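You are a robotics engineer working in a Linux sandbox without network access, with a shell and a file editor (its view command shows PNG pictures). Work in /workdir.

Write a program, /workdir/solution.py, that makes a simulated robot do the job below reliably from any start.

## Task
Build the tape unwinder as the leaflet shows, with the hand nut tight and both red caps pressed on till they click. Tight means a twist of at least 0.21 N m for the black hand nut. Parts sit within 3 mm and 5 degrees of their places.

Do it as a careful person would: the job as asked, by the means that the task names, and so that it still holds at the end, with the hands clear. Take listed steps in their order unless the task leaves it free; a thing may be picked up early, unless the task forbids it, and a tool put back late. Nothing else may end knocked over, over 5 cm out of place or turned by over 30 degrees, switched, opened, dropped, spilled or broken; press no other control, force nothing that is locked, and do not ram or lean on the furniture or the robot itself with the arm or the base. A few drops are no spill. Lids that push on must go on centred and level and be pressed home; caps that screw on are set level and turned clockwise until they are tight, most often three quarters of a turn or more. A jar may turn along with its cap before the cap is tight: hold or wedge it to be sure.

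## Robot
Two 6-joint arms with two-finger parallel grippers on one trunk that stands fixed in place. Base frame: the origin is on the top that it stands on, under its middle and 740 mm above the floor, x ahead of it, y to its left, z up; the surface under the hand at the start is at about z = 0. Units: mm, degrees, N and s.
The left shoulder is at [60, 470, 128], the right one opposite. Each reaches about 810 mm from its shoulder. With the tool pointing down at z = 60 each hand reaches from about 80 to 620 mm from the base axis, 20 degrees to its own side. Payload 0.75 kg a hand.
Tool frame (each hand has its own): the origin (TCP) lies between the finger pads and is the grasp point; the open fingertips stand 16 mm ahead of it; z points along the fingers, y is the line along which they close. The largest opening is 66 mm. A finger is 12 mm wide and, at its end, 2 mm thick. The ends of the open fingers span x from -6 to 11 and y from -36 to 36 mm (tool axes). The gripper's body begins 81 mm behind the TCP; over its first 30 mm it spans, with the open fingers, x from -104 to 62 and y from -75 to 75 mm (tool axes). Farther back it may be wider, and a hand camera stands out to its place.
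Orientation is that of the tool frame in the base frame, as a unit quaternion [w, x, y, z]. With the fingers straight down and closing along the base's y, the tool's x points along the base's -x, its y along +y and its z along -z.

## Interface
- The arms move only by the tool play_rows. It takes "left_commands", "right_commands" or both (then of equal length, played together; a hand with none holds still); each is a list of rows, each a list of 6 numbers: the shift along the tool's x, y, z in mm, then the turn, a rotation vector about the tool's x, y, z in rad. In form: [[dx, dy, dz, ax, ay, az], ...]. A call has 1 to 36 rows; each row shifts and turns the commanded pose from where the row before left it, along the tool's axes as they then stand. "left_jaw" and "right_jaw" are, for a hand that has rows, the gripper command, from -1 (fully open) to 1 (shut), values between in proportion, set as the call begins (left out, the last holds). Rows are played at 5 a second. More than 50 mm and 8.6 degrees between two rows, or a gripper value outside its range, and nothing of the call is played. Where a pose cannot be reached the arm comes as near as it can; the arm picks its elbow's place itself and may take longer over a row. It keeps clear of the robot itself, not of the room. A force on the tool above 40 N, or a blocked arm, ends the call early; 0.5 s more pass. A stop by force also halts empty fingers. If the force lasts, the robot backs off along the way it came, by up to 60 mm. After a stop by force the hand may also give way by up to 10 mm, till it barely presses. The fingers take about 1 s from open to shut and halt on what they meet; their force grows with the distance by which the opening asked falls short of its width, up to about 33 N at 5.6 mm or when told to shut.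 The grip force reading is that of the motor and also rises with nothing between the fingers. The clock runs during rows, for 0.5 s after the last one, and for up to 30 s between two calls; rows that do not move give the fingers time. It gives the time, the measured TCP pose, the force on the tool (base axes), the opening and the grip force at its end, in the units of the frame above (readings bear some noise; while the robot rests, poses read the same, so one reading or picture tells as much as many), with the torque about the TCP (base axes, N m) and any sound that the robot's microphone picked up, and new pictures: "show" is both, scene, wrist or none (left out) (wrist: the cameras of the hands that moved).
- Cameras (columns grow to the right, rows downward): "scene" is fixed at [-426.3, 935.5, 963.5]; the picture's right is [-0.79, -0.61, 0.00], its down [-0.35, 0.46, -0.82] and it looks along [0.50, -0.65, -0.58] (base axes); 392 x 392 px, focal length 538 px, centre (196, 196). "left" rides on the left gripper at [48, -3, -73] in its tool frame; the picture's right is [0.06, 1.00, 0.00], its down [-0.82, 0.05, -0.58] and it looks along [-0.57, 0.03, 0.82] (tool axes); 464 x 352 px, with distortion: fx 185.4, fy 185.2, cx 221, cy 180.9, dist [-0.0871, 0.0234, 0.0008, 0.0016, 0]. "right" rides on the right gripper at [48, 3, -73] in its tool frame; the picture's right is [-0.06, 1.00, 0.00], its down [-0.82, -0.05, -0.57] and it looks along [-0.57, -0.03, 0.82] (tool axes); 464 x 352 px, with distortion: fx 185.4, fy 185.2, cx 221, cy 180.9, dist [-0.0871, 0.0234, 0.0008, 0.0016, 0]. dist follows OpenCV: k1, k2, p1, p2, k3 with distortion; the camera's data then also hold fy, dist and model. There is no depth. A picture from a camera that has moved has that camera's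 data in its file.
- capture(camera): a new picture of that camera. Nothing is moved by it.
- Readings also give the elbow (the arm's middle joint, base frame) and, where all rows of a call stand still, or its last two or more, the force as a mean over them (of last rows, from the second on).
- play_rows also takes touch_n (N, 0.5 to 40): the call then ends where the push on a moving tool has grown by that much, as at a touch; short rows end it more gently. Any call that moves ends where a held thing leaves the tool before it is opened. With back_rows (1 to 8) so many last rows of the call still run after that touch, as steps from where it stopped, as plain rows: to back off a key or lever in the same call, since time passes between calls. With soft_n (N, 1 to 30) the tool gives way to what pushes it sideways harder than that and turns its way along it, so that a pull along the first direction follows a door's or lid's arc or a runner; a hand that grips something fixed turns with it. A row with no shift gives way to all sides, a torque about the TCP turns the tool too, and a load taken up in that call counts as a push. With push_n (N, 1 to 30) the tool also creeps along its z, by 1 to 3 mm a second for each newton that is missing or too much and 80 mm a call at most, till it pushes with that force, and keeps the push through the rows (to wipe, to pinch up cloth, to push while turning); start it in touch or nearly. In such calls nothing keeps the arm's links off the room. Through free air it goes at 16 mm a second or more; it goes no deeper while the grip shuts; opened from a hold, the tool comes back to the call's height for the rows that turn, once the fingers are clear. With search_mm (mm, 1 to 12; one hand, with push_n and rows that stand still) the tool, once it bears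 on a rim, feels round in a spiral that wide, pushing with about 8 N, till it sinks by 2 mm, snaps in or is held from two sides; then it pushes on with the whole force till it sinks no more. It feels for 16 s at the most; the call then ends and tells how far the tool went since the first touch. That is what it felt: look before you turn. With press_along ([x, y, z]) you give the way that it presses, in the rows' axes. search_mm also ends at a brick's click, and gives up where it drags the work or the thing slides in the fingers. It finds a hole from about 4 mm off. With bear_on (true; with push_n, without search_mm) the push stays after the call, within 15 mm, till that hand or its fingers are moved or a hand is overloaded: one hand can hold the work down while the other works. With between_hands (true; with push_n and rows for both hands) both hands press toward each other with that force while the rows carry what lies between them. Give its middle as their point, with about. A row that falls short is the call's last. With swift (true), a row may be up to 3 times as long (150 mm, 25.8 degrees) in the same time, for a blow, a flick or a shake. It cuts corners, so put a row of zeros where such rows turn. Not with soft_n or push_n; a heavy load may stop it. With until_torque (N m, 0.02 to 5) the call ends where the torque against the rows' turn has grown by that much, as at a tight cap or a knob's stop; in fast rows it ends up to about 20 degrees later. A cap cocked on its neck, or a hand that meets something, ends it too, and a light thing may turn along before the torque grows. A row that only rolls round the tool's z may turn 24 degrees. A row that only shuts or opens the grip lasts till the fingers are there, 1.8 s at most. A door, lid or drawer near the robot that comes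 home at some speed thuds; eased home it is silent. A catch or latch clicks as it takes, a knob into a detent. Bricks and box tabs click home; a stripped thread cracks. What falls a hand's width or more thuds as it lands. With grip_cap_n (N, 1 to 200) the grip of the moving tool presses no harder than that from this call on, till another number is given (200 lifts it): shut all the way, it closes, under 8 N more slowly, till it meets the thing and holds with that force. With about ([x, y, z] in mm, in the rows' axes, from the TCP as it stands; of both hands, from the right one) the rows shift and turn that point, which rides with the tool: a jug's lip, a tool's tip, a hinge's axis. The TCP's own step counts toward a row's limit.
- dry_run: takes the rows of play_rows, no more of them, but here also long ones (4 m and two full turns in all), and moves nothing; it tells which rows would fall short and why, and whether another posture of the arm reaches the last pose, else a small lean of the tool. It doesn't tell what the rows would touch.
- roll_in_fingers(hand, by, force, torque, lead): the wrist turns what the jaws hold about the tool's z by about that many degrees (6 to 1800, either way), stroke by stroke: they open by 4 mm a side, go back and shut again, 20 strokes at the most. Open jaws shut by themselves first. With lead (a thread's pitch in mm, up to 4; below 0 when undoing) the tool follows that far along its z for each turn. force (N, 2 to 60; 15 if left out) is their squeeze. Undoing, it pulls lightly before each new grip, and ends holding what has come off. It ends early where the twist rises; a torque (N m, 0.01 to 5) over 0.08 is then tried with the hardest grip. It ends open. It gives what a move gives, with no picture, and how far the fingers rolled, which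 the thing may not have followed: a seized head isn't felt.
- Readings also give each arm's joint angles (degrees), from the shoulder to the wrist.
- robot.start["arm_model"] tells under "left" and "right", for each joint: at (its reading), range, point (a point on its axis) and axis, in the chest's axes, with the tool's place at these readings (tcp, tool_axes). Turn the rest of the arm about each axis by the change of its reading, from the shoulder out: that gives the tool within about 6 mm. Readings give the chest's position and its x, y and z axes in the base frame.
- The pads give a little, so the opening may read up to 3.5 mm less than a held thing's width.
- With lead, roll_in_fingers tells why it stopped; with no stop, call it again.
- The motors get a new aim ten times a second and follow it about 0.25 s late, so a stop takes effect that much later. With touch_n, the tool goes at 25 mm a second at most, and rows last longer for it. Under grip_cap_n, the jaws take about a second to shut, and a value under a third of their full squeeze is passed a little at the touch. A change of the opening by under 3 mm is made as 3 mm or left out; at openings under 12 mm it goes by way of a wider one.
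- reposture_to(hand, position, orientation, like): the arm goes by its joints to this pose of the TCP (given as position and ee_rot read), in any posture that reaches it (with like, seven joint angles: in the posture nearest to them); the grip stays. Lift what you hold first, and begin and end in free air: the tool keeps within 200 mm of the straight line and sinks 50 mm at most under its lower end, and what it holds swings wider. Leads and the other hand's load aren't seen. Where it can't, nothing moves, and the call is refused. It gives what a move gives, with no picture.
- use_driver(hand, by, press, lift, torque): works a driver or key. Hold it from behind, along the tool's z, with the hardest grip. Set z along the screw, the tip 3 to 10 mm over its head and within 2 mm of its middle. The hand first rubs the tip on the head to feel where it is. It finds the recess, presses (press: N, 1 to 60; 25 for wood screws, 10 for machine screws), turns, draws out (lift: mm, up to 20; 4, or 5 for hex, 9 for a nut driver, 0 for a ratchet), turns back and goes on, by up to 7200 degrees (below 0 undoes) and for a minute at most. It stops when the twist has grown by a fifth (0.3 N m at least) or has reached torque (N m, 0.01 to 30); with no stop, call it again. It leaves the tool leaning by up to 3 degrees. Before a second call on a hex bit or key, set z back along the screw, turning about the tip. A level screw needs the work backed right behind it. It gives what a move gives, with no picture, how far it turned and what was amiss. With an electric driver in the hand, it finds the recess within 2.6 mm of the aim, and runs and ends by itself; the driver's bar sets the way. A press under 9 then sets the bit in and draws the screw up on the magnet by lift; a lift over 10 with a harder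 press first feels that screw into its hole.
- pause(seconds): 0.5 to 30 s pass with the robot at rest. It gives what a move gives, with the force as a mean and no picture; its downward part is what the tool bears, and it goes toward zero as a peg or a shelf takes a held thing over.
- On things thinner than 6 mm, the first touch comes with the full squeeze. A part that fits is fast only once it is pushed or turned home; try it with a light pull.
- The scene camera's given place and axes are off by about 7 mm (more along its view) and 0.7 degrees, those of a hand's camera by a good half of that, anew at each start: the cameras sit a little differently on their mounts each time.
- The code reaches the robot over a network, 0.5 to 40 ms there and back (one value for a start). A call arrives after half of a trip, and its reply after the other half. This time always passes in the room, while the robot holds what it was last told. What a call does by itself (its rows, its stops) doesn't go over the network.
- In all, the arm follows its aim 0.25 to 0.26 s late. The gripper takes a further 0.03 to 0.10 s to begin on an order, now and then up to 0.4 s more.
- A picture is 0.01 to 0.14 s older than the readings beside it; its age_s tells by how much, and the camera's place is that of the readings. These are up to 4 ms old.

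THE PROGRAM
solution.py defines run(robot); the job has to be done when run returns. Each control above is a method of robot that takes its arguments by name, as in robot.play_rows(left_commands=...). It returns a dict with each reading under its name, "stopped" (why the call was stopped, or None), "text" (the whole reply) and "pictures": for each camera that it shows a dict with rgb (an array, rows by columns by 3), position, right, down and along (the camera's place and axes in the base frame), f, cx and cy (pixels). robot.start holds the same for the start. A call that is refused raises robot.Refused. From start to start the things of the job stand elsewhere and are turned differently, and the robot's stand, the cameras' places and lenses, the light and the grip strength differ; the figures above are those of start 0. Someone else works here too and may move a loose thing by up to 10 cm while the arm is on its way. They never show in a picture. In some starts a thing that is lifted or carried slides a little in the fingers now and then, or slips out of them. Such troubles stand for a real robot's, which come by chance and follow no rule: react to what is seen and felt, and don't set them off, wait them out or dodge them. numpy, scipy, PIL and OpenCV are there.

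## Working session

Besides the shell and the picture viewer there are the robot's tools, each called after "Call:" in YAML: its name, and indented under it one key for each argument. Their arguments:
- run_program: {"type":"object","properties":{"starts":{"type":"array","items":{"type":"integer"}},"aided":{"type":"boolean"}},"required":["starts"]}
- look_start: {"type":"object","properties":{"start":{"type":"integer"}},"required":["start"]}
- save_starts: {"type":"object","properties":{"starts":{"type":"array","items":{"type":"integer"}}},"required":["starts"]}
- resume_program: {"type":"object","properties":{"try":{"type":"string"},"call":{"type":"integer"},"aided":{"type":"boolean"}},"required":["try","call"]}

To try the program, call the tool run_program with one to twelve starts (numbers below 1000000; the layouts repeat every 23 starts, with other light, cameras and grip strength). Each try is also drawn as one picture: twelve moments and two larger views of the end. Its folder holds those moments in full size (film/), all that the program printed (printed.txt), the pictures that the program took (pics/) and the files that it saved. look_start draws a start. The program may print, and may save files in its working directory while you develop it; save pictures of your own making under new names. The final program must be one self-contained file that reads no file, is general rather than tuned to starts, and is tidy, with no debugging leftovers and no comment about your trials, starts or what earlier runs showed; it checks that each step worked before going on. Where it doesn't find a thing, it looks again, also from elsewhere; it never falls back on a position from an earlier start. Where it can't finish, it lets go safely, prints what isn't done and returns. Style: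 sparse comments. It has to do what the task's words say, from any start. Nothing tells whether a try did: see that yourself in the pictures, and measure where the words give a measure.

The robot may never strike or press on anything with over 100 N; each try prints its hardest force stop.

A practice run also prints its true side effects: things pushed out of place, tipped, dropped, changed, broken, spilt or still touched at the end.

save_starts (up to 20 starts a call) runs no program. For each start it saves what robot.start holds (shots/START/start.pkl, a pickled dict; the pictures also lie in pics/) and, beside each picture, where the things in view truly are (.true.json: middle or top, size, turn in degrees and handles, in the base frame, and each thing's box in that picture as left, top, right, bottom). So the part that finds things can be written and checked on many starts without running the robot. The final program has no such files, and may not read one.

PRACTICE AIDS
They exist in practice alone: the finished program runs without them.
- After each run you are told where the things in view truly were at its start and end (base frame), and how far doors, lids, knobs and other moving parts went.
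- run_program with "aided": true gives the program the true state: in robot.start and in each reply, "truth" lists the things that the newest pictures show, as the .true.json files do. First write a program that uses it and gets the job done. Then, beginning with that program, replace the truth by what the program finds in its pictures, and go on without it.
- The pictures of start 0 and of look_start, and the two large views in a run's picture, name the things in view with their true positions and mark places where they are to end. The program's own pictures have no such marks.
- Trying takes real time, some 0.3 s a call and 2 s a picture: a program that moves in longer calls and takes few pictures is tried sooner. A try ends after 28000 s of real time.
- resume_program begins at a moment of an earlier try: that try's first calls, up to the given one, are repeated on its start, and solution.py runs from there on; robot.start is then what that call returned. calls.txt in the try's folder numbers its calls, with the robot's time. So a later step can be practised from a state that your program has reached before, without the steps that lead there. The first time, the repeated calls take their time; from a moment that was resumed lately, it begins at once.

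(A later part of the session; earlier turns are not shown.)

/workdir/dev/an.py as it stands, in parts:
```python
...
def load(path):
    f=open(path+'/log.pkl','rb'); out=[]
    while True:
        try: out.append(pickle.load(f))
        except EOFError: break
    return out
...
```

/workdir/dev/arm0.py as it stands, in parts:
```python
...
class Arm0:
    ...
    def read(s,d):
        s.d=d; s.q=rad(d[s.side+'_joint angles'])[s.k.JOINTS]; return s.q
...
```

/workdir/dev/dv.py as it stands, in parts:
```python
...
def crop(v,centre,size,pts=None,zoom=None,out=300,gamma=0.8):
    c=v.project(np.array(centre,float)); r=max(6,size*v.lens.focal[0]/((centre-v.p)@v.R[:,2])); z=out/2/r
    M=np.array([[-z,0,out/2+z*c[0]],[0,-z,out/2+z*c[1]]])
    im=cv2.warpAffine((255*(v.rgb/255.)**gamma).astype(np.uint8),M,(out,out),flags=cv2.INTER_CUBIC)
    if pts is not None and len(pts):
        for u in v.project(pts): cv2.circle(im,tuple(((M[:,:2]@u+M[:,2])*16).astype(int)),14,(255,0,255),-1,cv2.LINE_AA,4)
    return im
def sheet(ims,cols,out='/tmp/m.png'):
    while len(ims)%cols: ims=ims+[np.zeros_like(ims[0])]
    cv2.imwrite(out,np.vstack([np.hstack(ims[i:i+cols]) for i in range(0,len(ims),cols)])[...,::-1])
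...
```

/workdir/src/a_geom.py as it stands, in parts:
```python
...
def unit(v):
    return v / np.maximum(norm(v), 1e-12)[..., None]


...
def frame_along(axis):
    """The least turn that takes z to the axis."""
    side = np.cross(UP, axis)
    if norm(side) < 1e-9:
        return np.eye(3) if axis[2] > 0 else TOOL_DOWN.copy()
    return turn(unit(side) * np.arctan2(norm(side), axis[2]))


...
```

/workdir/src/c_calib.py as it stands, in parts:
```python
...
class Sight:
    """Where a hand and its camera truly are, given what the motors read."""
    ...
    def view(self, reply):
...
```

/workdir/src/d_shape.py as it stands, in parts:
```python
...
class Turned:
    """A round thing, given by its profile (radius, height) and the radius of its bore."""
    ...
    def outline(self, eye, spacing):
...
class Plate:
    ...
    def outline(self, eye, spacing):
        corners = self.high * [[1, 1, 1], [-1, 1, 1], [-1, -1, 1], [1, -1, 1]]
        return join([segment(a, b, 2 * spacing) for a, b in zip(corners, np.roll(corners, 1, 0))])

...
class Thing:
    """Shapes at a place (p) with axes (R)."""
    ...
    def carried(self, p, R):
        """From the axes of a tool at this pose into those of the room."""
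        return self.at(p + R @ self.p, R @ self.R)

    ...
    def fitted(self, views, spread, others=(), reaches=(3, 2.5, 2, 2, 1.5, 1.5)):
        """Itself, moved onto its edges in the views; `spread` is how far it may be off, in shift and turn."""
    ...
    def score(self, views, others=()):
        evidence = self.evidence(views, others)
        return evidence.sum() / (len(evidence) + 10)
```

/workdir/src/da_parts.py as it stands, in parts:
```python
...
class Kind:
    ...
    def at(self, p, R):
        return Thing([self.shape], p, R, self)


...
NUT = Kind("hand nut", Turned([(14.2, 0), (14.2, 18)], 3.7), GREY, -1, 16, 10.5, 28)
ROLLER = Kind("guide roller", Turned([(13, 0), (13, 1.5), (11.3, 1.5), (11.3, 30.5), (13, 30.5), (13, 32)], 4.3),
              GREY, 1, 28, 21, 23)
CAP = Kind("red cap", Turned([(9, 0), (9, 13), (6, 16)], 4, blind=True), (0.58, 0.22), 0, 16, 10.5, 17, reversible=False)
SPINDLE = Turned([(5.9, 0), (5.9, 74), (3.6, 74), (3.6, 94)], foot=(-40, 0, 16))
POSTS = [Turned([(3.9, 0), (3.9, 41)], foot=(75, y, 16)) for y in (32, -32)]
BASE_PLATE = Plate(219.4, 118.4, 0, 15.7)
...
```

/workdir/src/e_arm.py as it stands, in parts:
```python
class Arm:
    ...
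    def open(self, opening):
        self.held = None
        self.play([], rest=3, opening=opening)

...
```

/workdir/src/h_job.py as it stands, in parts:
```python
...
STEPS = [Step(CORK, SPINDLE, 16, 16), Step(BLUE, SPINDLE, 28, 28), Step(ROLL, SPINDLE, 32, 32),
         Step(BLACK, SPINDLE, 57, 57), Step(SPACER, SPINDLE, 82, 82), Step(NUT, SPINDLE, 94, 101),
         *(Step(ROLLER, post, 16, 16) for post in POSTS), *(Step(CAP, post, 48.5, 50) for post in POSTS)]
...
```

```bash
cd /workdir; ls runs; ls runs/015_start0 | head -120 | tr '\n' ' '; cat dev/dv.py dev/vm.py dev/resume.py dev/rbuild.sh dev/an.py dev/par.sh dev/t_find.py dev/t_plan.py
```

```text
003_start1
004_start1
005_start4
006_start0
006_start2
007_start2
008_start26
008_start29
008_start30
008_start32
008_start33
008_start35
008_start37
008_start39
008_start41
008_start44
008_start45
008_start47
009_start0
009_start1
010_start0
011_start0
012_start0
013_start0
014_start0
015_start0
calls.txt film film.png log.pkl log.txt pics printed.txt solution.py state000.pkl state040.pkl state081.pkl state122.pkl state149.pkl state265.pkl state315.pkl state344.pkl state378.pkl v002_see.jpg v012_held.jpg v014_held.jpg v022_held.jpg v040_insp0.jpg v040_insp1.jpg v043_see.jpg v052_held.jpg v054_held.jpg v063_held.jpg v081_insp0.jpg v081_insp1.jpg v085_see.jpg v094_held.jpg v096_held.jpg v108_held.jpg v122_insp0.jpg v122_insp1.jpg v126_see.jpg v134_held.jpg v136_held.jpg v140_held.jpg v149_insp0.jpg v149_insp1.jpg v153_see.jpg v161_held.jpg v163_held.jpg v172_held.jpg v174_held.jpg v181_insp0.jpg v181_insp1.jpg v241_insp0.jpg v241_insp1.jpg v265_insp0.jpg v265_insp1.jpg v269_see.jpg v278_held.jpg v280_held.jpg v289_held.jpg v291_held.jpg v295_held.jpg v298_held.jpg v304_held.jpg v315_insp0.jpg v315_insp1.jpg v318_see.jpg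 v327_held.jpg v329_held.jpg v332_held.jpg v344_insp0.jpg v344_insp1.jpg v347_see.jpg v357_held.jpg v359_held.jpg v362_held.jpg v369_insp0.jpg v369_insp1.jpg v378_insp0.jpg v378_insp1.jpg v380_see.jpg v390_held.jpg v392_held.jpg v396_held.jpg v403_insp0.jpg v403_insp1.jpg v413_insp0.jpg v413_insp1.jpg import sys,pickle,time,glob,os; sys.path.insert(0,'/workdir/dev')
from an import load
import numpy as np
np.set_printoptions(precision=2,suppress=True,linewidth=200)
for f in sorted(glob.glob('/workdir/src/*.py')): exec(compile(open(f).read(),f,'exec'))
RUNS=[f'/workdir/runs/008_start{i}' for i in (30,35,45,32,26,37,39,29,33,44,47,41)]
def survey(run,n=None):
    L=load(run); s=L[0][2]; S=[Sight(s,h) for h in ('left','right')]; truth={}
    for n_,k,d in L:
        for t in d.get('truth',[]): truth[(t['name'],tuple(np.round(np.array(t['centre'])/10)))]=t
    rep=[d for n_,k,d in L[1:] if d.get('pictures') and all(d[h+'_grip_width']>65 for h in d['pictures'])][:n]
    cf=run+'/cal2.pkl'
    if os.path.exists(cf):
        C=Calibration.__new__(Calibration); C.sights=S
        C.x,C.matches,sm,fg=pickle.load(open(cf,'rb'))
        C.fingers=[]
        for si,m,(rgb,w) in zip(S,sm,fg):
            si.stated_mount=m; C.fingers.append(View(rgb,si.lens)); C.fingers[-1].width=w
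        C.views=[]; C.advance(0*C.x)
        C.views=[si.view(r) for si in S for r in rep if si.side in r['pictures']]
    else:
        C=Calibration(S,rep); pickle.dump((C.x,C.matches,[si.stated_mount for si in S],[(f.rgb.astype(np.float32),f.width) for f in C.fingers]),open(cf,'wb'))
    return S,C.views,C,list(truth.values())
def tget(truth,name): return [t for t in truth if t['name']==name]
def crop(v,centre,size,pts=None,zoom=None,out=300,gamma=0.8):
    c=v.project(np.array(centre,float)); r=max(6,size*v.lens.focal[0]/((centre-v.p)@v.R[:,2])); z=out/2/r
    M=np.array([[-z,0,out/2+z*c[0]],[0,-z,out/2+z*c[1]]])
    im=cv2.warpAffine((255*(v.rgb/255.)**gamma).astype(np.uint8),M,(out,out),flags=cv2.INTER_CUBIC)
    if pts is not None and len(pts):
        for u in v.project(pts): cv2.circle(im,tuple(((M[:,:2]@u+M[:,2])*16).astype(int)),14,(255,0,255),-1,cv2.LINE_AA,4)
    return im
def sheet(ims,cols,out='/tmp/m.png'):
    while len(ims)%cols: ims=ims+[np.zeros_like(ims[0])]
    cv2.imwrite(out,np.vstack([np.hstack(ims[i:i+cols]) for i in range(0,len(ims),cols)])[...,::-1])
NAMES={CORK:'cork brake ring',BLUE:'blue flange',ROLL:'film roll',BLACK:'black flange',SPACER:'spacer collar',NUT:'black hand nut',ROLLER:'guide roller',CAP:'post cap'}
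ALL=[CORK,BLUE,ROLL,BLACK,SPACER,NUT,ROLLER,ROLLER,CAP,CAP]
import sys,cv2,numpy as np
# vm.py cols scale x0 y0 x1 y1 files
cols=int(sys.argv[1]); sc=float(sys.argv[2]); x0,y0,x1,y1=map(int,sys.argv[3:7]); ims=[]
for f in sys.argv[7:]:
    im=cv2.resize(cv2.imread(f)[y0:y1,x0:x1],None,fx=sc,fy=sc,interpolation=cv2.INTER_AREA)
    cv2.putText(im,f.split('/')[-1][:-4],(3,14),0,0.5,(0,255,255),1); ims.append(im)
while len(ims)%cols: ims.append(0*ims[0])
cv2.imwrite('/tmp/m.png',np.vstack([np.hstack(ims[i:i+cols]) for i in range(0,len(ims),cols)]))
# resumed runs: rebuild the job from the state saved at a step's beginning
def _resumed_init(j, robot):
    st = pickle.load(open(STATE, 'rb'))
    if 'arm_model' not in robot.start or 'left' not in robot.start.get('pictures', {}) or 'right' not in robot.start.get('pictures', {}):
        first = pickle.load(open(os.path.dirname(STATE) + '/log.pkl', 'rb'))[2]
    else: first = robot.start
    now = robot.start; robot.start = first; _init(j, robot); DEV.job = j
    for a, (o, m, sm, pk) in zip(j.arms, st['arms']):
        a.sight.offsets, a.sight.mount, a.sight.stated_mount, a.parked = o, m, sm, pk; a.note(now); a.aim = a.q
    b = j.bench = Bench.__new__(Bench); b.top, b.clutter, b.cloud = st['top'], st['clutter'], st['cloud']
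    b.base = Thing([BASE_PLATE, SPINDLE, *POSTS], *st['base']); b.boards = [Thing([KIT_BOARD], *x) for x in st['boards']]
    b.columns = [Thing([TRUNK], np.zeros(3), np.eye(3))] + [Thing([TURRET], a.kin.shoulder * [1, 1, 0], np.eye(3)) for a in j.arms]
    b.loose = [next(k for k in TRUE if k.name == n).at(p, R) for n, p, R in st['loose']]
    for s in STEPS[:len(STEPS) - st['left']]: b.base.shapes.append(Turned(s.kind.shape.profile, s.kind.shape.bore, np.r_[s.pin.foot[:2], s.seat], s.kind.shape.blind))
    j.steps = j.steps[len(STEPS) - st['left']:][:COUNT]; j.up_to_date = True; j.surveys = 1
Job.__init__ = _resumed_init
# rbuild.sh run call count [extra files]
cd /workdir; echo "STATE='/workdir/runs/$1/state$(printf %03d $2).pkl'; COUNT=$3" > /tmp/st.py; bash dev/build.sh /tmp/st.py dev/resume.py "${@:4}"
import sys; sys.path.insert(0,'/workdir/dev')
from lib0 import *
def load(path):
    f=open(path+'/log.pkl','rb'); out=[]
    while True:
        try: out.append(pickle.load(f))
        except EOFError: break
    return out
IDX=[0,1,3,4,5,6]
def poe(m,q):
    R=np.eye(3); t=np.zeros(3)
    for k,i in enumerate(IDX):
        a=np.array(m['axis'][i]); a/=np.linalg.norm(a); p=np.array(m['point'][i])
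        Ri=ex(a*np.radians(q[k]-m['at'][i])); t=t+R@(p-Ri@p); R=R@Ri
    return R@np.array(m['tcp'])+t+[0,0,128], R@np.array(m['tool_axes']).T
def camR(c): return np.array([c['right'],c['down'],c['along']]).T
export OMP_NUM_THREADS=1 OPENBLAS_NUM_THREADS=1
python3 $1 0 6 > /tmp/a.txt 2>&1 &
python3 $1 6 12 > /tmp/b.txt 2>&1; wait; cat /tmp/a.txt /tmp/b.txt
exec(open('/workdir/dev/dv.py').read())
NAMES={CORK:'cork brake ring',BLUE:'blue flange',ROLL:'film roll',BLACK:'black flange',SPACER:'spacer collar',NUT:'black hand nut',ROLLER:'guide roller',CAP:'post cap'}
ALL=[CORK,BLUE,ROLL,BLACK,SPACER,NUT,ROLLER,ROLLER,CAP,CAP]
_s=Bench.search
FOUND=[]
def search(self,*a,**k):
    f=_s(self,*a,**k); FOUND.extend(f); return f
Bench.search=search
for run in RUNS[int(sys.argv[1]):int(sys.argv[2])]:
    S,V,C,truth=survey(run); t0=time.time(); FOUND.clear()
    B=Bench(C); t1=time.time(); B.take_stock(ALL,V)
    b=tget(truth,'unwinder base')[0]
    print(run[-10:],'base',(B.base.p-b['centre'])[:2],round((np.degrees(heading(B.base.R[:,0]))-b['yaw']+180)%360-180,1),round(B.base.score(views_of(B.base.p,V,12)),2),'boards',np.array([(min(norm((x.p-t['centre'])[:2]) for t in truth if 'board' in t['name']),x.score(views_of(x.p,V,12))) for x in B.boards]).ravel(),'t',round(t1-t0),round(time.time()-t1))
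    out=[]
    for kind in NAMES:
        o=''
        for sc,part in FOUND:
            if part.kind is not kind: continue
            t=min(tget(truth,NAMES[kind]),key=lambda t:norm(part.middle-t['centre'])); d=norm(part.middle-t['centre'])
            if part in B.loose: o+=f" {sc:.2f}"+(f'(e{d:.0f}!)' if d>12 else '')+(f"[{angle_between(part.axis,UP):.0f}/{t['tilt']}]" if abs(angle_between(part.axis,UP)-min(t['tilt'],180-t['tilt']))>4 or t['tilt']>5 else '')
        fs=[sc for sc,part in FOUND if part.kind is kind and part not in B.loose and not any(p.kind is kind and norm(p.middle-part.middle)<14 for p in B.loose)]
        n=sum(p.kind is kind for p in B.loose)
        out.append(f"{kind.name.split()[0] if kind.name[:3] not in ('red','han','gui') else kind.name.split()[1]}{o}{' MISSING' if n<ALL.count(kind) else ''} f{max(fs+[0]):.2f}")
    print('   ',' | '.join(out))
    pickle.dump((B.top,B.clutter,B.cloud,(B.base.p,B.base.R),[(x.p,x.R) for x in B.boards],[(x.kind.name,x.p,x.R) for x in B.loose]),open(run+'/bench.pkl','wb'))
exec(open('/workdir/dev/dv.py').read())
import json
STEPS_=[(CORK,SPINDLE,16),(BLUE,SPINDLE,28),(ROLL,SPINDLE,32),(BLACK,SPINDLE,57),(SPACER,SPINDLE,82),(NUT,SPINDLE,94),(ROLLER,POSTS[0],16),(ROLLER,POSTS[1],16),(CAP,POSTS[0],48.5),(CAP,POSTS[1],48.5)]
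for run in RUNS[int(sys.argv[1]):int(sys.argv[2])]:
    class R0: start=load(run)[0][2]
    arms=[Arm(R0,s) for s in ('left','right')]
    B=Bench.__new__(Bench); B.top,B.clutter,B.cloud,b,bo,lo=pickle.load(open(run+'/bench.pkl','rb'))
    B.base=Thing([BASE_PLATE,SPINDLE,*POSTS],*b); B.boards=[Thing([KIT_BOARD],*x) for x in bo]; B.loose=[next(k for k in ALL if k.name==n).at(p,R) for n,p,R in lo]
    out=[]; t0=time.time()
    for kind,pin,z in STEPS_:
        part=next(p for p in B.loose if p.kind is kind); seat=kind.at(B.base.p+B.base.R@np.r_[pin.foot[:2],z],np.eye(3)); o=kind.name.split()[kind.name[:3] in ('red','han','gui')]
        arm=min(arms,key=lambda a:norm(a.kin.shoulder-part.p)); rl=B.relief()
        if any(viewing_pose(arm,part.middle,s,p,rl) is None for s,p in ((-65,0),(65,0),(0,15))): o+=' NOVIEW'
        for k in range(3):
            try: m=plan_fitting(arms,B,part,seat,pin.height+16+10-z)
            except Trouble as e: o+=' FAIL'; break
            o+=f" {m.arm.side[0]}{m.cost:.1f}"+(f"/p{angle_between(m.hold.axis,-UP):.0f}" if m.hold.axis[2]>-.99 else '')+(f"/t{angle_between(m.pose[1][:,2],-UP):.0f}" if m.pose[1][2,2]>-.99 else '')
            B.loose.remove(part)
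            if m.goal is seat: break
            part=m.goal; B.loose.append(part); o+=f'>{tuple(map(int,part.p))}'
        B.base.shapes.append(Turned(kind.shape.profile,kind.shape.bore,np.r_[pin.foot[:2],z],kind.shape.blind)); out.append(o)
    print(run[-7:],f'{time.time()-t0:.0f}s',' | '.join(out))
```

```bash
cd /workdir; cut -c1-230 runs/015_start0/log.txt | grep -v ' roll [-0-9]* q' | head -230
```

```text
   0  ===== blue flange t=0 real=214 cpu=1
   2    search *0.57 0.56 0.05 [232.69 399.62  17.6 ] tilt 6.6 [([236.0, 400.0, 20.0], 7)]
   2   pick left cost 0.6 hold pitch 0 tool tilt 7 hold [ 2.  0. 30.] goal [301.3    7.21  28.  ]
   6    settle 3 miss [-0.52  0.05 -0.26] 0.3
  10    lower gap -0.6: 12(0.2,-0.2)f5 4(0.4,-0.4)f3 -1(0.3,0.4)f5
  12    hold [ 1.66  0.28 28.06] [ 0.   -0.01 -1.  ] moved [-0.27  0.14 -0.9 ] 0.3 score 0.29>0.48 [([233.0, 401.0, 44.0], 6)]
  12   width 25.0
  14     hold [ 1.64  0.29 27.97] [-0.   -0.01 -1.  ] moved [-0.02  0.01 -0.1 ] 0.1 score 0.54>0.53 [([306.0, 8.0, 144.0], 1)]
  14     base True [0. 0.] -0.00 score 0.00 n 0
  21     settle 7 miss [0.25 0.47 2.05] 0.3
  22     hold [ 1.65  0.24 27.97] [-0.   -0.01 -1.  ] moved [ 0.01 -0.04  0.01] 0.0 score 0.51>0.52 [([306.0, 8.0, 130.0], 1)]
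  22     base True [0. 0.] -0.00 score 0.00 n 0
  35    lower gap -0.3: 83(0.7,0.0)f2 77(1.3,-0.5)f2 68(1.1,0.3)f2 62(0.3,-0.8)f3 55(-0.3,-0.7)f2 50(-0.2,-0.7)f2 41(-0.4,-0.4)f2 36(-0.4,-0.4)f4 30(-0.3,-0.5)f5 23(-0.8,-0.9)f5 15(-0.7,-1.0)f5 6(-0.6,-1.0)f4 -0(-0.4,-0.8)f6
  40    base True [ 0.02 -0.18] -0.03 score 0.50 n 467
  40   inspect (array([-0.56,  0.2 , -0.71]), 'tilt 0.3 score 0.55') [([304.0, 7.0, 42.0], 0)]
  40  ===== film roll t=309 real=401 cpu=11
  43    search *0.68 [407.72 318.09  22.27] tilt 0.1 [([411.0, 318.0, 23.0], 0)]
  43   pick left cost 0.6 hold pitch 0 tool tilt 0 hold [ 2.  46.5 34. ] goal [301.34   7.03  32.  ]
  46    settle 2 miss [0.22 0.26 0.13] 0.3
  50    lower gap -1.8: 12(0.5,0.5)f4 4(0.3,1.0)f4 -2(0.7,0.8)f4
  52    hold [ 2.11 46.43 31.77] [ 0.03 -0.01 -1.  ] moved [-0.01 -0.18  0.09] 1.0 score 0.41>0.67 [([406.0, 321.0, 39.0], 1)]
  52   width 16.3
  54     hold [ 2.25 46.43 31.8 ] [ 0.03 -0.   -1.  ] moved [ 0.14 -0.    0.03] 0.2 score 0.61>0.64 [([307.0, 6.0, 154.0], 1)]
  54     base True [-0.17  1.27] 0.54 score 0.66 n 139
  62     settle 8 miss [0.01 0.26 2.  ] 0.4
  63     hold [ 2.41 46.37 31.86] [ 0.03  0.   -1.  ] moved [ 0.16 -0.06  0.06] 0.2 score 0.61>0.64 [([305.0, 9.0, 131.0], 0)]
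  63     base True [-0.24 -0.27] 0.03 score 0.55 n 207
  76    lower gap -0.4: 77(0.2,0.3)f2 72(0.5,-0.3)f2 62(0.2,1.0)f1 57(0.6,-0.6)f2 50(0.5,-0.2)f1 44(0.6,-0.8)f2 37(0.6,-0.5)f2 31(0.9,-0.8)f2 23(0.9,-1.1)f2 15(0.6,0.1)f2 8(0.5,-0.6)f2 1(0.3,-0.9)f3 -0(0.3,-1.6)f8
  81    base True [-0.14 -0.39] 0.01 score 0.46 n 681
  81   inspect (array([ 1.26, -0.16, -0.36]), 'tilt 0.4 score 0.77') [([305.0, 7.0, 47.0], 0)]
  81  ===== black flange t=410 real=542 cpu=15
  85    search *0.70 [ 449.11 -424.25   21.11] tilt 0.0 [([451.0, -424.0, 21.0], 0)]
  85   pick right cost 0.1 hold pitch 0 tool tilt 0 hold [ 2.   0.  29.5] goal [300.39   7.65  57.  ]
  88    settle 2 miss [-0.92  0.12 -0.23] 0.2
  92    lower gap -1.9: 12(0.4,0.3)f4 5(0.0,-0.1)f3 -2(0.8,0.1)f4
  94    hold [ 3.33 -0.08 26.56] [ 0.02  0.   -1.  ] moved [ 0.14 -0.22 -0.04] 1.3 score 0.38>0.55 [([445.0, -425.0, 37.0], 1)]
  94   width 30.7
  96     hold [ 3.26 -0.08 26.63] [ 0.01  0.01 -1.  ] moved [-0.06 -0.    0.07] 0.2 score 0.47>0.48 [([307.0, 6.0, 148.0], 2)]
  96     base True [ 0.09 -0.88] -0.06 score 0.60 n 57
 107     settle 11 miss [ 0.3  -0.35  0.8 ] 0.3
 108     hold [ 3.24 -0.1  26.55] [ 0.01  0.01 -1.  ] moved [-0.02 -0.02 -0.08] 0.1 score 0.53>0.54 [([304.0, 6.0, 128.0], 0)]
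 108     base True [-0.02 -0.17] -0.08 score 0.68 n 64
 116    lower gap 0.5: 46(0.2,-0.6)f3 39(0.4,-0.5)f3 29(0.4,-0.3)f1 22(-0.2,-0.2)f2 16(0.0,0.1)f2 10(0.4,0.5)f2 4(0.6,0.9)f3 1(1.2,1.2)f8
 122    base True [0.24 0.52] -0.07 score 0.48 n 549
 122   inspect (array([ 0.15,  0.8 , -0.89]), 'tilt 0.8 score 0.57') [([305.0, 8.0, 70.0], 0)]
 122  ===== spacer collar t=518 real=695 cpu=21
 126    search *0.72 [ 407.57 -138.9     6.28] tilt 0.0 [([410.0, -139.0, 6.0], 0)]
 126   pick right cost 0.1 hold pitch 0 tool tilt 0 hold [ 2.  0. 20.] goal [300.84   7.12  82.  ]
 128    settle 1 miss [ 0.06  0.81 -0.77] 0.3
 132    lower gap -1.1: 12(0.2,0.3)f4 3(0.7,0.3)f4 -1(0.6,0.2)f4
 134    hold [ 1.86 -0.22 19.04] [ 0.02  0.01 -1.  ] moved [-0.6  -0.22  0.37] 1.1 score 0.47>0.54 [([406.0, -143.0, 18.0], 2)]
 134   width 22.6
 136     hold [ 1.6  -0.34 19.37] [ 0.03  0.01 -1.  ] moved [-0.26 -0.12  0.33] 0.5 score 0.53>0.55 [([303.0, 7.0, 154.0], 1)]
 136     base True [0.23 0.29] -0.20 score 0.63 n 244
 139     settle 3 miss [-0.13  0.07 -2.41] 0.4
 140     hold [ 1.66 -0.27 19.15] [ 0.03  0.02 -1.  ] moved [ 0.06  0.07 -0.22] 0.2 score 0.54>0.54 [([304.0, 7.0, 119.0], 2)]
 140     base True [-0.   -0.21] -0.13 score 0.58 n 193
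 144    lower gap -0.2: 20(-0.2,0.2)f3 8(-0.7,-1.4)f2 5(0.4,0.5)f3 -0(0.5,0.3)f3
 149    base True [0.1  0.27] 0.06 score 0.55 n 836
 149   inspect (array([-0.38,  0.27, -0.9 ]), 'tilt 1.4 score 0.61') [([305.0, 8.0, 88.0], 0)]
 149  ===== hand nut t=594 real=786 cpu=27
 153    search 0.56 0.56 0.35 *0.57 0.22 0.49 [ 269.5  -307.42   17.63] tilt 2.2 [([272.0, -307.0, 17.0], 0)]
 153   pick right cost 0.1 hold pitch 0 tool tilt 2 hold [ 2.   0.  21.5] goal [301.36   7.47 101.  ]
 155    settle 1 miss [-0.02  0.16 -0.11] 0.5
 159    lower gap -2.0: 12(-0.1,-0.0)f5 4(-0.2,-0.2)f4 -2(-0.2,-0.2)f4
 161    hold [ 2.07 -0.02 18.68] [ 0.  0. -1.] moved [ 0.35 -0.02 -0.29] 0.0 score 0.36>0.39 [([268.0, -310.0, 39.0], 1)]
 161   width 28.0
 163     hold [ 2.14  0.02 18.64] [-0.  0. -1.] moved [ 0.07  0.04 -0.04] 0.3 score 0.35>0.35 [([308.0, 9.0, 146.0], 2)]
 163     base True [-0.19 -0.31] -0.08 score 0.58 n 218
 171     settle 8 miss [ 0.25 -0.04  1.28] 0.3
 172     hold [ 0.14 -0.25 22.78] [ 0.07  0.   -1.  ] moved [-2.   -0.27  4.14] 4.2 score 0.15>0.35 [([305.0, 7.0, 121.0], 1)]
 172     base True [-0.02  0.02] 0.01 score 0.59 n 159
 173     settle 1 miss [-0.02 -0.37 -2.35] 0.3
 174     hold [ 0.22 -0.16 22.64] [ 0.07  0.01 -1.  ] moved [ 0.08  0.09 -0.14] 0.3 score 0.35>0.35 [([304.0, 6.0, 122.0], 6)]
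 174     base True [-0.01  0.04] -0.01 score 0.58 n 178
 176    lower gap -0.4: 4(0.0,0.9)f4 -0(0.1,0.6)f7
 181    base True [0.18 0.38] 0.11 score 0.59 n 762
 181   inspect (array([-0.4 ,  0.18,  7.57]), 'tilt 1.8 score 0.45') [([304.0, 7.0, 110.0], 0)]
 190    settle 8 miss [ 0.17 -0.43  1.17] 0.1
 193    lower gap 0.3: 11(0.2,-0.0)f3 4(0.2,0.3)f2 0(0.5,-0.1)f3
 239   tighten -> True
 241    base True [0.15 0.21] 0.00 score 0.61 n 763
 241   inspect None [([304.0, 7.0, 103.0], 0)]
 241    TROUBLE in locate the hand nut was not found
 262    search 
 262    search nut0.19 nut*0.40 nut0.27 nut0.27 nut0.24 nut0.39 nut0.25 roller*0.67 roller*0.61 cap*0.55 cap*0.51
 262   survey: base [300.59 -32.47  -0.  ] -91.1 boards 2; guide roller [ 209 -190   15] 0; guide roller [ 282 -220   21] 20; red cap [ 274 -452   18] 0; red cap [ 218 -465   17] 0; hand nut [-19   2  16] 41
 265    base True [-0.05  0.39] 0.00 score 0.60 n 765
 265   inspect (array([-0.45,  0.14,  0.25]), 'tilt 2.2 score 0.42') [([304.0, 7.0, 103.0], 0)]
 265  ===== guide roller t=918 real=1262 cpu=66
 269    search *0.62 [ 282.03 -218.79   19.37] tilt 19.3 [([212.0, -189.0, 16.0], 0), ([284.0, -219.0, 20.0], 20)]
 269   pick right cost 0.9 hold pitch 0 tool tilt 19 hold [ 2.  0. 32.] goal [ 331.06 -107.69   16.  ]
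 272    settle 2 miss [-0.35 -0.63 -0.41] 0.4
 276    lower gap -1.9: 13(-0.3,-0.4)f4 5(-0.2,-0.8)f4 -2(0.3,-0.4)f4
 278    hold [ 3.45  0.17 27.82] [ 0. -0. -1.] moved [-0.34  0.1  -0.8 ] 0.7 score 0.43>0.55 [([212.0, -189.0, 16.0], 0), ([282.0, -223.0, 40.0], 22)]
 278   width 21.3
 280     hold [ 2.97  0.01 28.04] [ 0.01  0.   -1.  ] moved [-0.49 -0.16  0.22] 0.4 score 0.47>0.53 [([212.0, -189.0, 16.0], 0), ([334.0, -107.0, 103.0], 1)]
 280     base True [ 0.2  -0.32] 0.27 score 0.58 n 265
 288     settle 8 miss [ 0.11 -0.4  -0.22] 0.3
 289     hold [ 2.78 -0.35 27.77] [ 0.01  0.01 -1.  ] moved [-0.18 -0.36 -0.27] 0.6 score 0.46>0.57 [([212.0, -189.0, 16.0], 0), ([335.0, -108.0, 76.0], 2)]
 289     base True [-0.    0.09] -0.04 score 0.57 n 230
 290     settle 1 miss [-0.36 -0.08 -0.8 ] 0.1
 291     hold [ 2.74 -0.34 27.84] [ 0.    0.01 -1.  ] moved [-0.04  0.    0.07] 0.1 score 0.58>0.58 [([212.0, -189.0, 16.0], 0), ([334.0, -107.0, 75.0], 2)]
 291     base True [-0.11  0.02] 0.05 score 0.58 n 229
 294    lower gap 28.1: 41(1.0,-0.1)f13 30(1.2,0.1)f4 28(1.1,0.2)f15
 295    hold [ 5.04 -0.29 27.69] [-0.08  0.01 -1.  ] moved [ 2.3   0.05 -0.14] 5.0 score 0.27>0.56 [([212.0, -189.0, 16.0], 0), ([335.0, -108.0, 60.0], 5)]
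 298     hold [ 1.37 -0.29 27.99] [ 0.03  0.01 -1.  ] moved [-3.67  0.01  0.29] 6.6 score 0.22>0.56 [([212.0, -189.0, 16.0], 0), ([332.0, -111.0, 83.0], 1)]
 298     base True [-0.17  0.03] 0.03 score 0.59 n 218
 303     settle 5 miss [0.24 0.34 1.48] 0.3
 304     hold [ 1.47 -0.26 27.91] [ 0.03  0.01 -1.  ] moved [ 0.1   0.02 -0.07] 0.1 score 0.56>0.57 [([212.0, -189.0, 16.0], 0), ([334.0, -107.0, 78.0], 1)]
 304     base True [ 0.27 -0.11] -0.07 score 0.57 n 227
 310    lower gap 0.6: 41(0.1,0.1)f10 30(0.5,-0.1)f4 22(0.4,-0.1)f4 19(0.2,-0.3)f12 9(0.2,-0.7)f7 1(-0.0,-0.4)f9
 315    base True [ 0.04 -0.09] -0.02 score 0.58 n 834
 315   inspect (array([-0.08, -0.97,  0.34]), 'tilt 1.0 score 0.66') [([212.0, -189.0, 16.0], 0), ([334.0, -108.0, 32.0], 0)]
 315  ===== guide roller t=1040 real=1432 cpu=76
 318    search *0.65 [ 209.2  -189.94   15.7 ] tilt 0.0 [([212.0, -189.0, 16.0], 0), ([334.0, -108.0, 32.0], 0)]
 318   pick right cost 0.0 hold pitch 0 tool tilt 0 hold [ 2.  0. 32.] goal [ 267.58 -106.94   16.  ]
 321    settle 2 miss [-0.19  0.27  0.15] 0.3
 325    lower gap -2.5: 12(0.7,0.9)f4 4(0.6,0.6)f4 -3(-0.1,-0.7)f4
 327    hold [ 1.29 -0.5  29.33] [ 0.01  0.02 -1.  ] moved [-0.36 -0.33  0.27] 0.5 score 0.54>0.57 [([210.0, -194.0, 37.0], 1), ([334.0, -108.0, 32.0], 0)]
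 327   width 21.4
 329     hold [ 1.32 -0.48 29.37] [ 0.01  0.02 -1.  ] moved [0.03 0.01 0.04] 0.2 score 0.58>0.59 [([270.0, -107.0, 102.0], 1), ([334.0, -108.0, 32.0], 0)]
 329     base True [ 0.13 -0.23] 0.14 score 0.64 n 258
 331     settle 2 miss [-0.22  0.18 -0.57] 0.4
 332     hold [ 1.33 -0.52 29.32] [ 0.01  0.02 -1.  ] moved [ 0.01 -0.03 -0.05] 0.1 score 0.57>0.58 [([271.0, -107.0, 76.0], 1), ([334.0, -108.0, 32.0], 0)]
 332     base True [ 0.05 -0.11] -0.03 score 0.62 n 253
 338    lower gap 0.2: 37(0.3,0.9)f7 29(0.6,0.4)f4 21(0.2,0.1)f4 15(-0.5,0.3)f9 6(-0.6,0.2)f4 0(-0.6,0.4)f11
 344    base True [ 0.   -0.02] -0.04 score 0.62 n 830
 344   inspect (array([-0.55, -0.08,  0.14]), 'tilt 0.9 score 0.64') [([270.0, -107.0, 32.0], 0), ([334.0, -108.0, 32.0], 0)]
 344  ===== red cap t=1108 real=1530 cpu=82
 347    search *0.63 [ 274.5  -451.43   16.56] tilt 0.0 [([220.0, -464.0, 16.0], 0), ([276.0, -451.0, 16.0], 0)]
 347   pick right cost 0.0 hold pitch 0 tool tilt 0 hold [ 2.   0.  21.5] goal [ 331.84 -108.28   50.  ]
 351    settle 3 miss [0.09 0.99 0.17] 0.4
 355    lower gap -1.3: 12(0.8,0.9)f5 4(0.1,0.4)f4 -1(0.3,0.4)f5
 357    hold [ 1.86 -0.12 20.68] [ 0.02  0.   -1.  ] moved [-0.55 -0.12  0.51] 0.7 score 0.55>0.60 [([220.0, -464.0, 16.0], 0), ([271.0, -451.0, 39.0], 1)]
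 357   width 17.0
 359     hold [ 1.76 -0.16 20.86] [ 0.02  0.   -1.  ] moved [-0.11 -0.04  0.18] 0.1 score 0.49>0.51 [([220.0, -464.0, 16.0], 0), ([337.0, -110.0, 90.0], 1)]
 359     base True [-0.19 -0.11] -0.06 score 0.54 n 400
 361     settle 2 miss [-0.2  -0.13  0.18] 0.1
 362     hold [ 1.76 -0.17 20.76] [ 0.02  0.01 -1.  ] moved [ 0.01 -0.02 -0.1 ] 0.2 score 0.53>0.53 [([220.0, -464.0, 16.0], 0), ([334.0, -109.0, 70.0], 1)]
 362     base True [-0.03 -0.22] -0.19 score 0.51 n 376
 364    lower gap -0.7: 4(0.3,0.3)f4 -1(0.1,0.2)f7
 369    base True [-0.06  0.21] -0.08 score 0.60 n 1124
 369   inspect (array([ 0.08, -0.02,  1.69]), 'tilt 1.1 score 0.69') [([220.0, -464.0, 16.0], 0), ([334.0, -108.0, 58.0], 0)]
 372    settle 2 miss [-0.04 -0.44  0.88] 0.3
 373    lower gap -0.7: -1(0.5,-0.3)f5
 374    HEARD snap
 376   press -> True
 378    base True [-0.07 -0.03] -0.00 score 0.58 n 1145
 378   inspect (array([ 0.15, -0.13,  0.61]), 'tilt 0.7 score 0.66') [([220.0, -464.0, 16.0], 0), ([334.0, -108.0, 57.0], 0)]
 378  ===== red cap t=1201 real=1636 cpu=90
 380    search 0.59 0.60 *0.60 [ 218.23 -465.04   16.21] tilt 1.0 [([220.0, -464.0, 16.0], 0), ([334.0, -108.0, 57.0], 0)]
 380   pick right cost 0.5 hold pitch 0 tool tilt 1 hold [ 2.   0.  21.5] goal [ 267.07 -107.3    50.  ]
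 384    settle 3 miss [0.77 0.39 1.12] 0.2
 388    lower gap -2.0: 13(0.7,-0.2)f5 5(-0.1,-0.0)f5 -2(0.1,-0.1)f5
 390    hold [ 2.24 -0.15 20.04] [ 0.02  0.   -1.  ] moved [-0.28 -0.15  0.5 ] 1.0 score 0.46>0.51 [([215.0, -465.0, 42.0], 1), ([334.0, -108.0, 57.0], 0)]
 390   width 16.8
 392     hold [ 1.9  -0.15 20.12] [ 0.04 -0.   -1.  ] moved [-0.34 -0.    0.08] 0.8 score 0.49>0.52 [([276.0, -106.0, 92.0], 0), ([334.0, -108.0, 57.0], 0)]
 392     base True [-0.2  -0.21] 0.16 score 0.60 n 444
 395     settle 3 miss [-0.28  0.04  0.88] 0.2
 396     hold [ 1.89 -0.09 20.18] [ 0.04 -0.01 -1.  ] moved [-0.    0.06  0.07] 0.2 score 0.49>0.49 [([269.0, -107.0, 70.0], 1), ([334.0, -108.0, 57.0], 0)]
 396     base True [0.02 0.04] 0.09 score 0.58 n 365
 398    lower gap -1.3: 4(-0.0,0.1)f5 -1(0.1,0.2)f7
 403    base True [0.36 0.18] -0.11 score 0.65 n 988
 403   inspect (array([-0.02, -0.61,  1.52]), 'tilt 1.3 score 0.60') [([270.0, -107.0, 58.0], 0), ([334.0, -108.0, 57.0], 0)]
 407    settle 3 miss [ 0.12 -0.09  0.57] 0.3
 408    lower gap -0.2: -0(0.6,-0.2)f4
 409    HEARD snap
 411   press -> True
 413    base True [0.09 0.21] -0.03 score 0.65 n 1005
 413   inspect (array([-0.2 , -0.36, -0.22]), 'tilt 0.2 score 0.62') [([270.0, -107.0, 57.0], 0), ([334.0, -108.0, 57.0], 0)]
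 414  END t=1311 real=1757 cpu=102 left 0
```

```bash
cd /workdir; cat > /tmp/a.py <<'E'
exec(open('/workdir/dev/dv.py').read())
R='/workdir/runs/015_start0'
L=load(R); st=pickle.load(open(R+'/state265.pkl','rb')); first=load('/workdir/runs/014_start0')[0][2]
S=[Sight(first,h) for h in ('left','right')]
for s,(o,m,sm,pk) in zip(S,st['arms']): s.offsets,s.mount,s.stated_mount=o,m,sm
base=Thing([BASE_PLATE,SPINDLE,*POSTS],*st['base'])
for s in STEPS[:5]: base.shapes.append(Turned(s.kind.shape.profile,s.kind.shape.bore,np.r_[s.pin.foot[:2],s.seat]))
ims=[];ims2=[]
for i,z in ((180,101),(181,101),(240,94),(241,94),(264,94),(265,94)):
    d=L[i][2]; v=[s.view(d) for s in S if s.side in d['pictures']][0]
    n=NUT.at(base.p+base.R@[-40,0,z],np.eye(3))
    ims.append(crop(v,n.middle,26,None,out=250,gamma=0.5)); ims2.append(crop(v,n.middle,26,n.outline(v,[base])[0],out=250,gamma=0.5)); print(i,n.score([v],[base]),v.p-n.p)
sheet(ims+ims2,6)
E
python3 /tmp/a.py
```

```text
180 0.29711231190610954 [ 42.68  97.05 121.78]
181 0.3943727834358099 [-104.84    6.68  118.47]
240 0.3395308392095606 [-104.31    6.12  127.26]
241 0.30665581000555925 [ 44.98  98.86 129.92]
264 0.34267140649595834 [ 42.5  101.97 127.4 ]
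265 0.3547758502155304 [-104.88    7.09  129.56]
```

View /tmp/m.png

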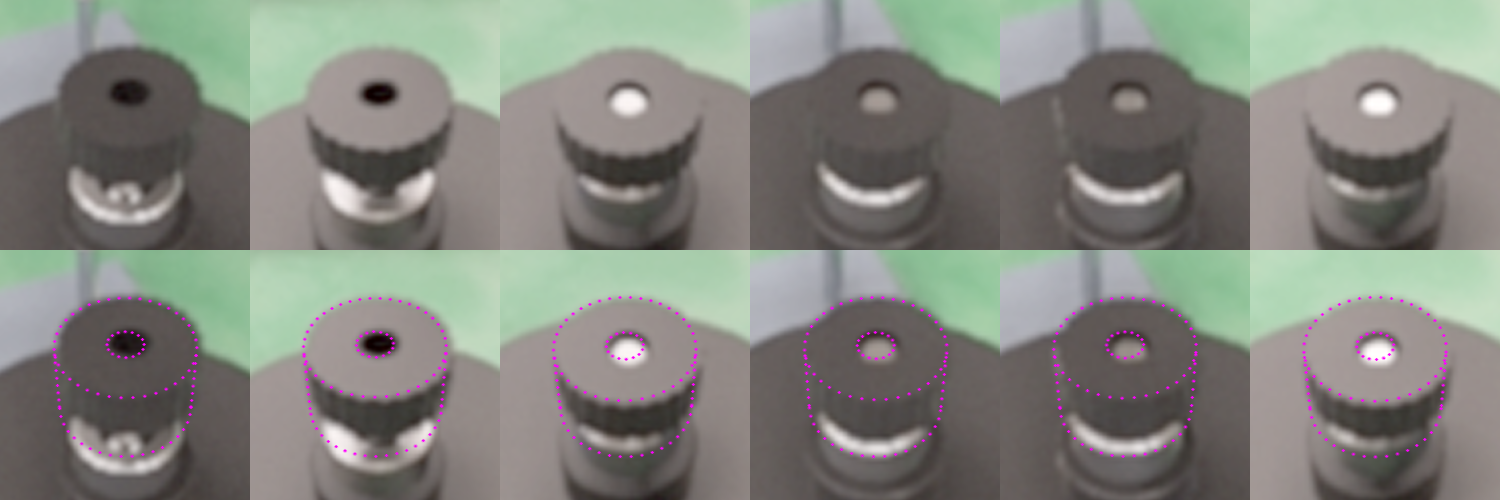

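```bash
cd /workdir; cat >> /tmp/a.py <<'E'
ims=[];ims2=[]
n=NUT.at(np.array([269.5,-307.42,17.63-9]),np.eye(3))
for i in (151,152,153,156,161,163,174):
    d=L[i][2]; v=[s.view(d) for s in S if s.side in d['pictures']][0]
    if i>=161: n=NUT.at([2.1,0,18.66] if i<170 else [0.22,-.16,22.64],frame_along(unit(np.array([0.07*(i>170),0,-1.])))).carried(*v.tool)
    ims.append(crop(v,n.middle,22,None,out=220,gamma=0.5)); ims2.append(crop(v,n.middle,22,n.outline(v,[])[0],out=220,gamma=0.5)); print(i,n.score([v],[base]),v.p-n.p)
sheet(ims+ims2,7)
E
python3 /tmp/a.py | tail -7; grep -h -A12 'hand nut' shots/0/pics/*scene.true.json | head -40
```

```text
151 0.5099871072474012 [ 10.78 -87.7  152.06]
152 0.5486844098559727 [-79.88 -92.17 121.05]
153 0.4874890380858736 [-74.03  43.55 147.2 ]
156 0.343339311056864 [-44.88 -20.37 109.8 ]
161 0.3805980582485375 [-43.12 -19.25  87.95]
163 0.34491551400099785 [-28.18 -36.84  88.39]
174 0.33924104642132996 [-24.26 -32.24  96.1 ]
{"time_s": 0.0, "things": [{"name": "unwinder base", "centre": [303.0, -33.0, 55.0], "size": [220.0, 120.0, 110.0], "yaw": -91.0, "tilt": 0, "foot_top_z": [0.0, 110.0], "box": [174, 192, 240, 248]}, {"name": "cork brake ring", "centre": [381.0, 412.0, 6.0], "size": [46.0, 46.0, 12.0], "yaw": 128.0, "tilt": 0, "foot_top_z": [0.0, 12.0], "box": [51, 294, 71, 311]}, {"name": "blue flange", "centre": [236.0, 400.0, 20.0], "size": [116.0, 116.0, 27.0], "yaw": -143.0, "tilt": 7, "foot_top_z": [-3.0, 43.0], "box": [82, 306, 133, 350]}, {"name": "film roll", "centre": [411.0, 318.0, 23.0], "size": [110.0, 110.0, 30.0], "yaw": -89.0, "tilt": 0, "foot_top_z": [8.0, 38.0], "box": [58, 251, 104, 290]}, {"name": "black flange", "centre": [451.0, -424.0, 21.0], "size": [116.0, 116.0, 25.0], "yaw": -16.0, "tilt": 0, "foot_top_z":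 [8.0, 33.0], "box": [219, 141, 253, 159]}, {"name": "spacer collar", "centre": [410.0, -139.0, 6.0], "size": [24.0, 24.0, 12.0], "yaw": 92.0, "tilt": 0, "foot_top_z": [0.0, 12.0], "box": [190, 190, 198, 197]}, {"name": "guide roller", "centre": [212.0, -189.0, 16.0], "size": [26.0, 26.0, 32.0], "yaw": -40.0, "tilt": 0, "foot_top_z": [0.0, 32.0], "box": [253, 200, 262, 214]}, {"name": "guide roller", "centre": [284.0, -219.0, 20.0], "size": [26.0, 26.0, 32.0], "yaw": 3.0, "tilt": 20, "foot_top_z": [-1.0, 40.0], "box": [238, 186, 247, 199]}, {"name": "black hand nut", "centre": [272.0, -307.0, 17.0], "size": [29.0, 29.0, 18.0], "yaw": -179.0, "tilt": 0, "foot_top_z": [8.0, 26.0], "box": [257, 177, 267, 186]}, {"name": "post cap", "centre": [220.0, -464.0, 16.0], "size": [18.0, 18.0, 16.0], "yaw": -3.0, "tilt": 0, "foot_top_z": [8.0, 24.0], "box": [298, 164, 304, 170]}, {"name": "post cap", "centre": [276.0, -451.0, 16.0], "size": [18.0, 18.0, 16.0], "yaw": -77.0, "tilt": 0, "foot_top_z": [8.0, 24.0], "box": [281, 160, 287, 166]}, {"name": "roller kit board", "centre": [329.0, -367.0, 4.0], "size": [280.0, 260.0, 8.0], "yaw": -77.0, "tilt": 0, "foot_top_z": [0.0, 8.0], "box": [203, 146, 307, 204]}, {"name": "flange kit board", "centre": [349.0, 247.0, 4.0], "size": [280.0, 260.0, 8.0], "yaw": -89.0, "tilt": 0, "foot_top_z": [0.0, 8.0], "box": [43, 233, 193, 317]}, {"name": "anti-static t-shirt", "centre": [602.0, 372.0, 44.0], "corners": [[686.0, 271.0, 2.0], [665.0, 448.0, 61.0], [511.0, 443.0, 3.0], [538.0, 225.0, 7.0]], "top_z": 144.0, "own_corners": [[508.0, 364.0, 4.0], [613.0, 392.0, 2.0], [521.0, 243.0, 12.0], [532.0, 432.0, 1.0]], "lies_open": 0.12, "neck": [712.0, 340.0, 5.0], "box": [0, 206, 76, 286]}]}
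```

View /tmp/m.png

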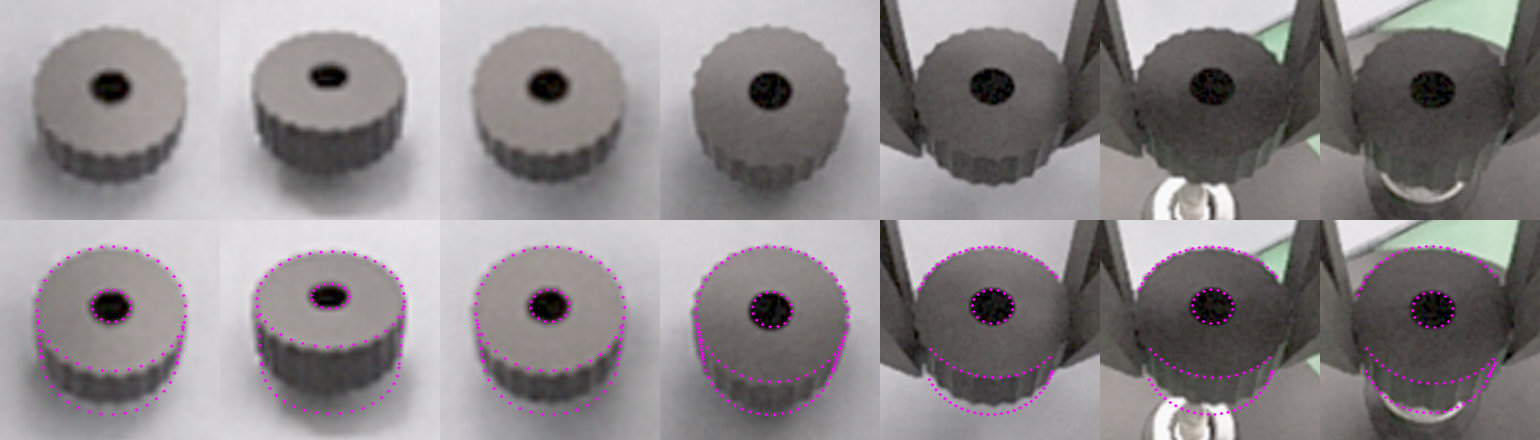

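```bash
cd /workdir; cat > /tmp/b.py <<'E'
exec(open('/tmp/a.py').read().split("ims=[];ims2=[]")[0])
def V(*ii): return [[s.view(L[i][2]) for s in S if s.side in L[i][2]['pictures']][0] for i in ii]
vs=V(151,152,153,156); v2=V(180,181); v3=V(240,241)
for r in (14.0,14.3):
  for h in (4,5,5.5,6,6.5,7):
    for rc in (9,):
        k=replace(NUT,shape=Turned([(rc,0),(rc,h),(r,h),(r,18)],3.7))
        n=k.at(np.array([269.5,-307.42,17.63-9]),np.eye(3)).fitted(vs,(2,2,2,.1,.1,.1))
        a=k.at(base.p+base.R@[-40,0,101],np.eye(3)).fitted(v2,(1,1,2,.03,.03,.01),[base]); b=k.at(base.p+base.R@[-40,0,94],np.eye(3)).fitted(v3,(1,1,2,.03,.03,.01),[base])
        print(r,h,rc,n.p,round(n.score(vs),2),a.p[2].round(1),round(a.score(v2,[base]),2),b.p[2].round(1),round(b.score(v3,[base]),2))
ims=[];ims2=[]
n=CAP.at(np.array([274.5,-451.43,16.56-8]),np.eye(3))
for v in V(345,346,347,352):
    ims.append(crop(v,n.middle,16,None,out=190,gamma=0.6)); ims2.append(crop(v,n.middle,16,n.outline(v,[])[0],out=190,gamma=0.6))
n=ROLLER.at(np.array([209.2,-189.94,-.3]),np.eye(3))
for v in V(316,317,318,322):
    ims.append(crop(v,n.middle,26,None,out=190,gamma=1)); ims2.append(crop(v,n.middle,26,n.outline(v,[])[0],out=190,gamma=1))
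sheet(ims+ims2,8)
E
python3 /tmp/b.py
```

```text
14.0 4 9 [ 270.21 -307.26    8.8 ] 0.54 101.6 0.47 94.3 0.38
14.0 5 9 [ 270.28 -307.37    8.73] 0.54 101.6 0.49 94.1 0.38
14.0 5.5 9 [ 270.35 -307.38    8.7 ] 0.53 101.6 0.49 94.1 0.38
14.0 6 9 [ 270.44 -307.41    8.61] 0.52 101.5 0.49 94.0 0.38
14.0 6.5 9 [ 270.43 -307.36    8.62] 0.5 101.5 0.47 94.1 0.37
14.0 7 9 [ 270.42 -307.29    8.64] 0.48 101.5 0.45 94.1 0.36
14.3 4 9 [ 269.76 -307.22    8.63] 0.61 101.4 0.48 94.1 0.41
14.3 5 9 [ 269.83 -307.35    8.53] 0.61 101.5 0.51 93.7 0.41
14.3 5.5 9 [ 269.83 -307.37    8.51] 0.61 101.4 0.51 93.7 0.41
14.3 6 9 [ 269.8  -307.46    8.52] 0.59 101.4 0.52 93.8 0.41
14.3 6.5 9 [ 269.82 -307.48    8.51] 0.58 101.3 0.51 93.8 0.41
14.3 7 9 [ 269.85 -307.46    8.51] 0.56 101.3 0.49 93.7 0.41
```

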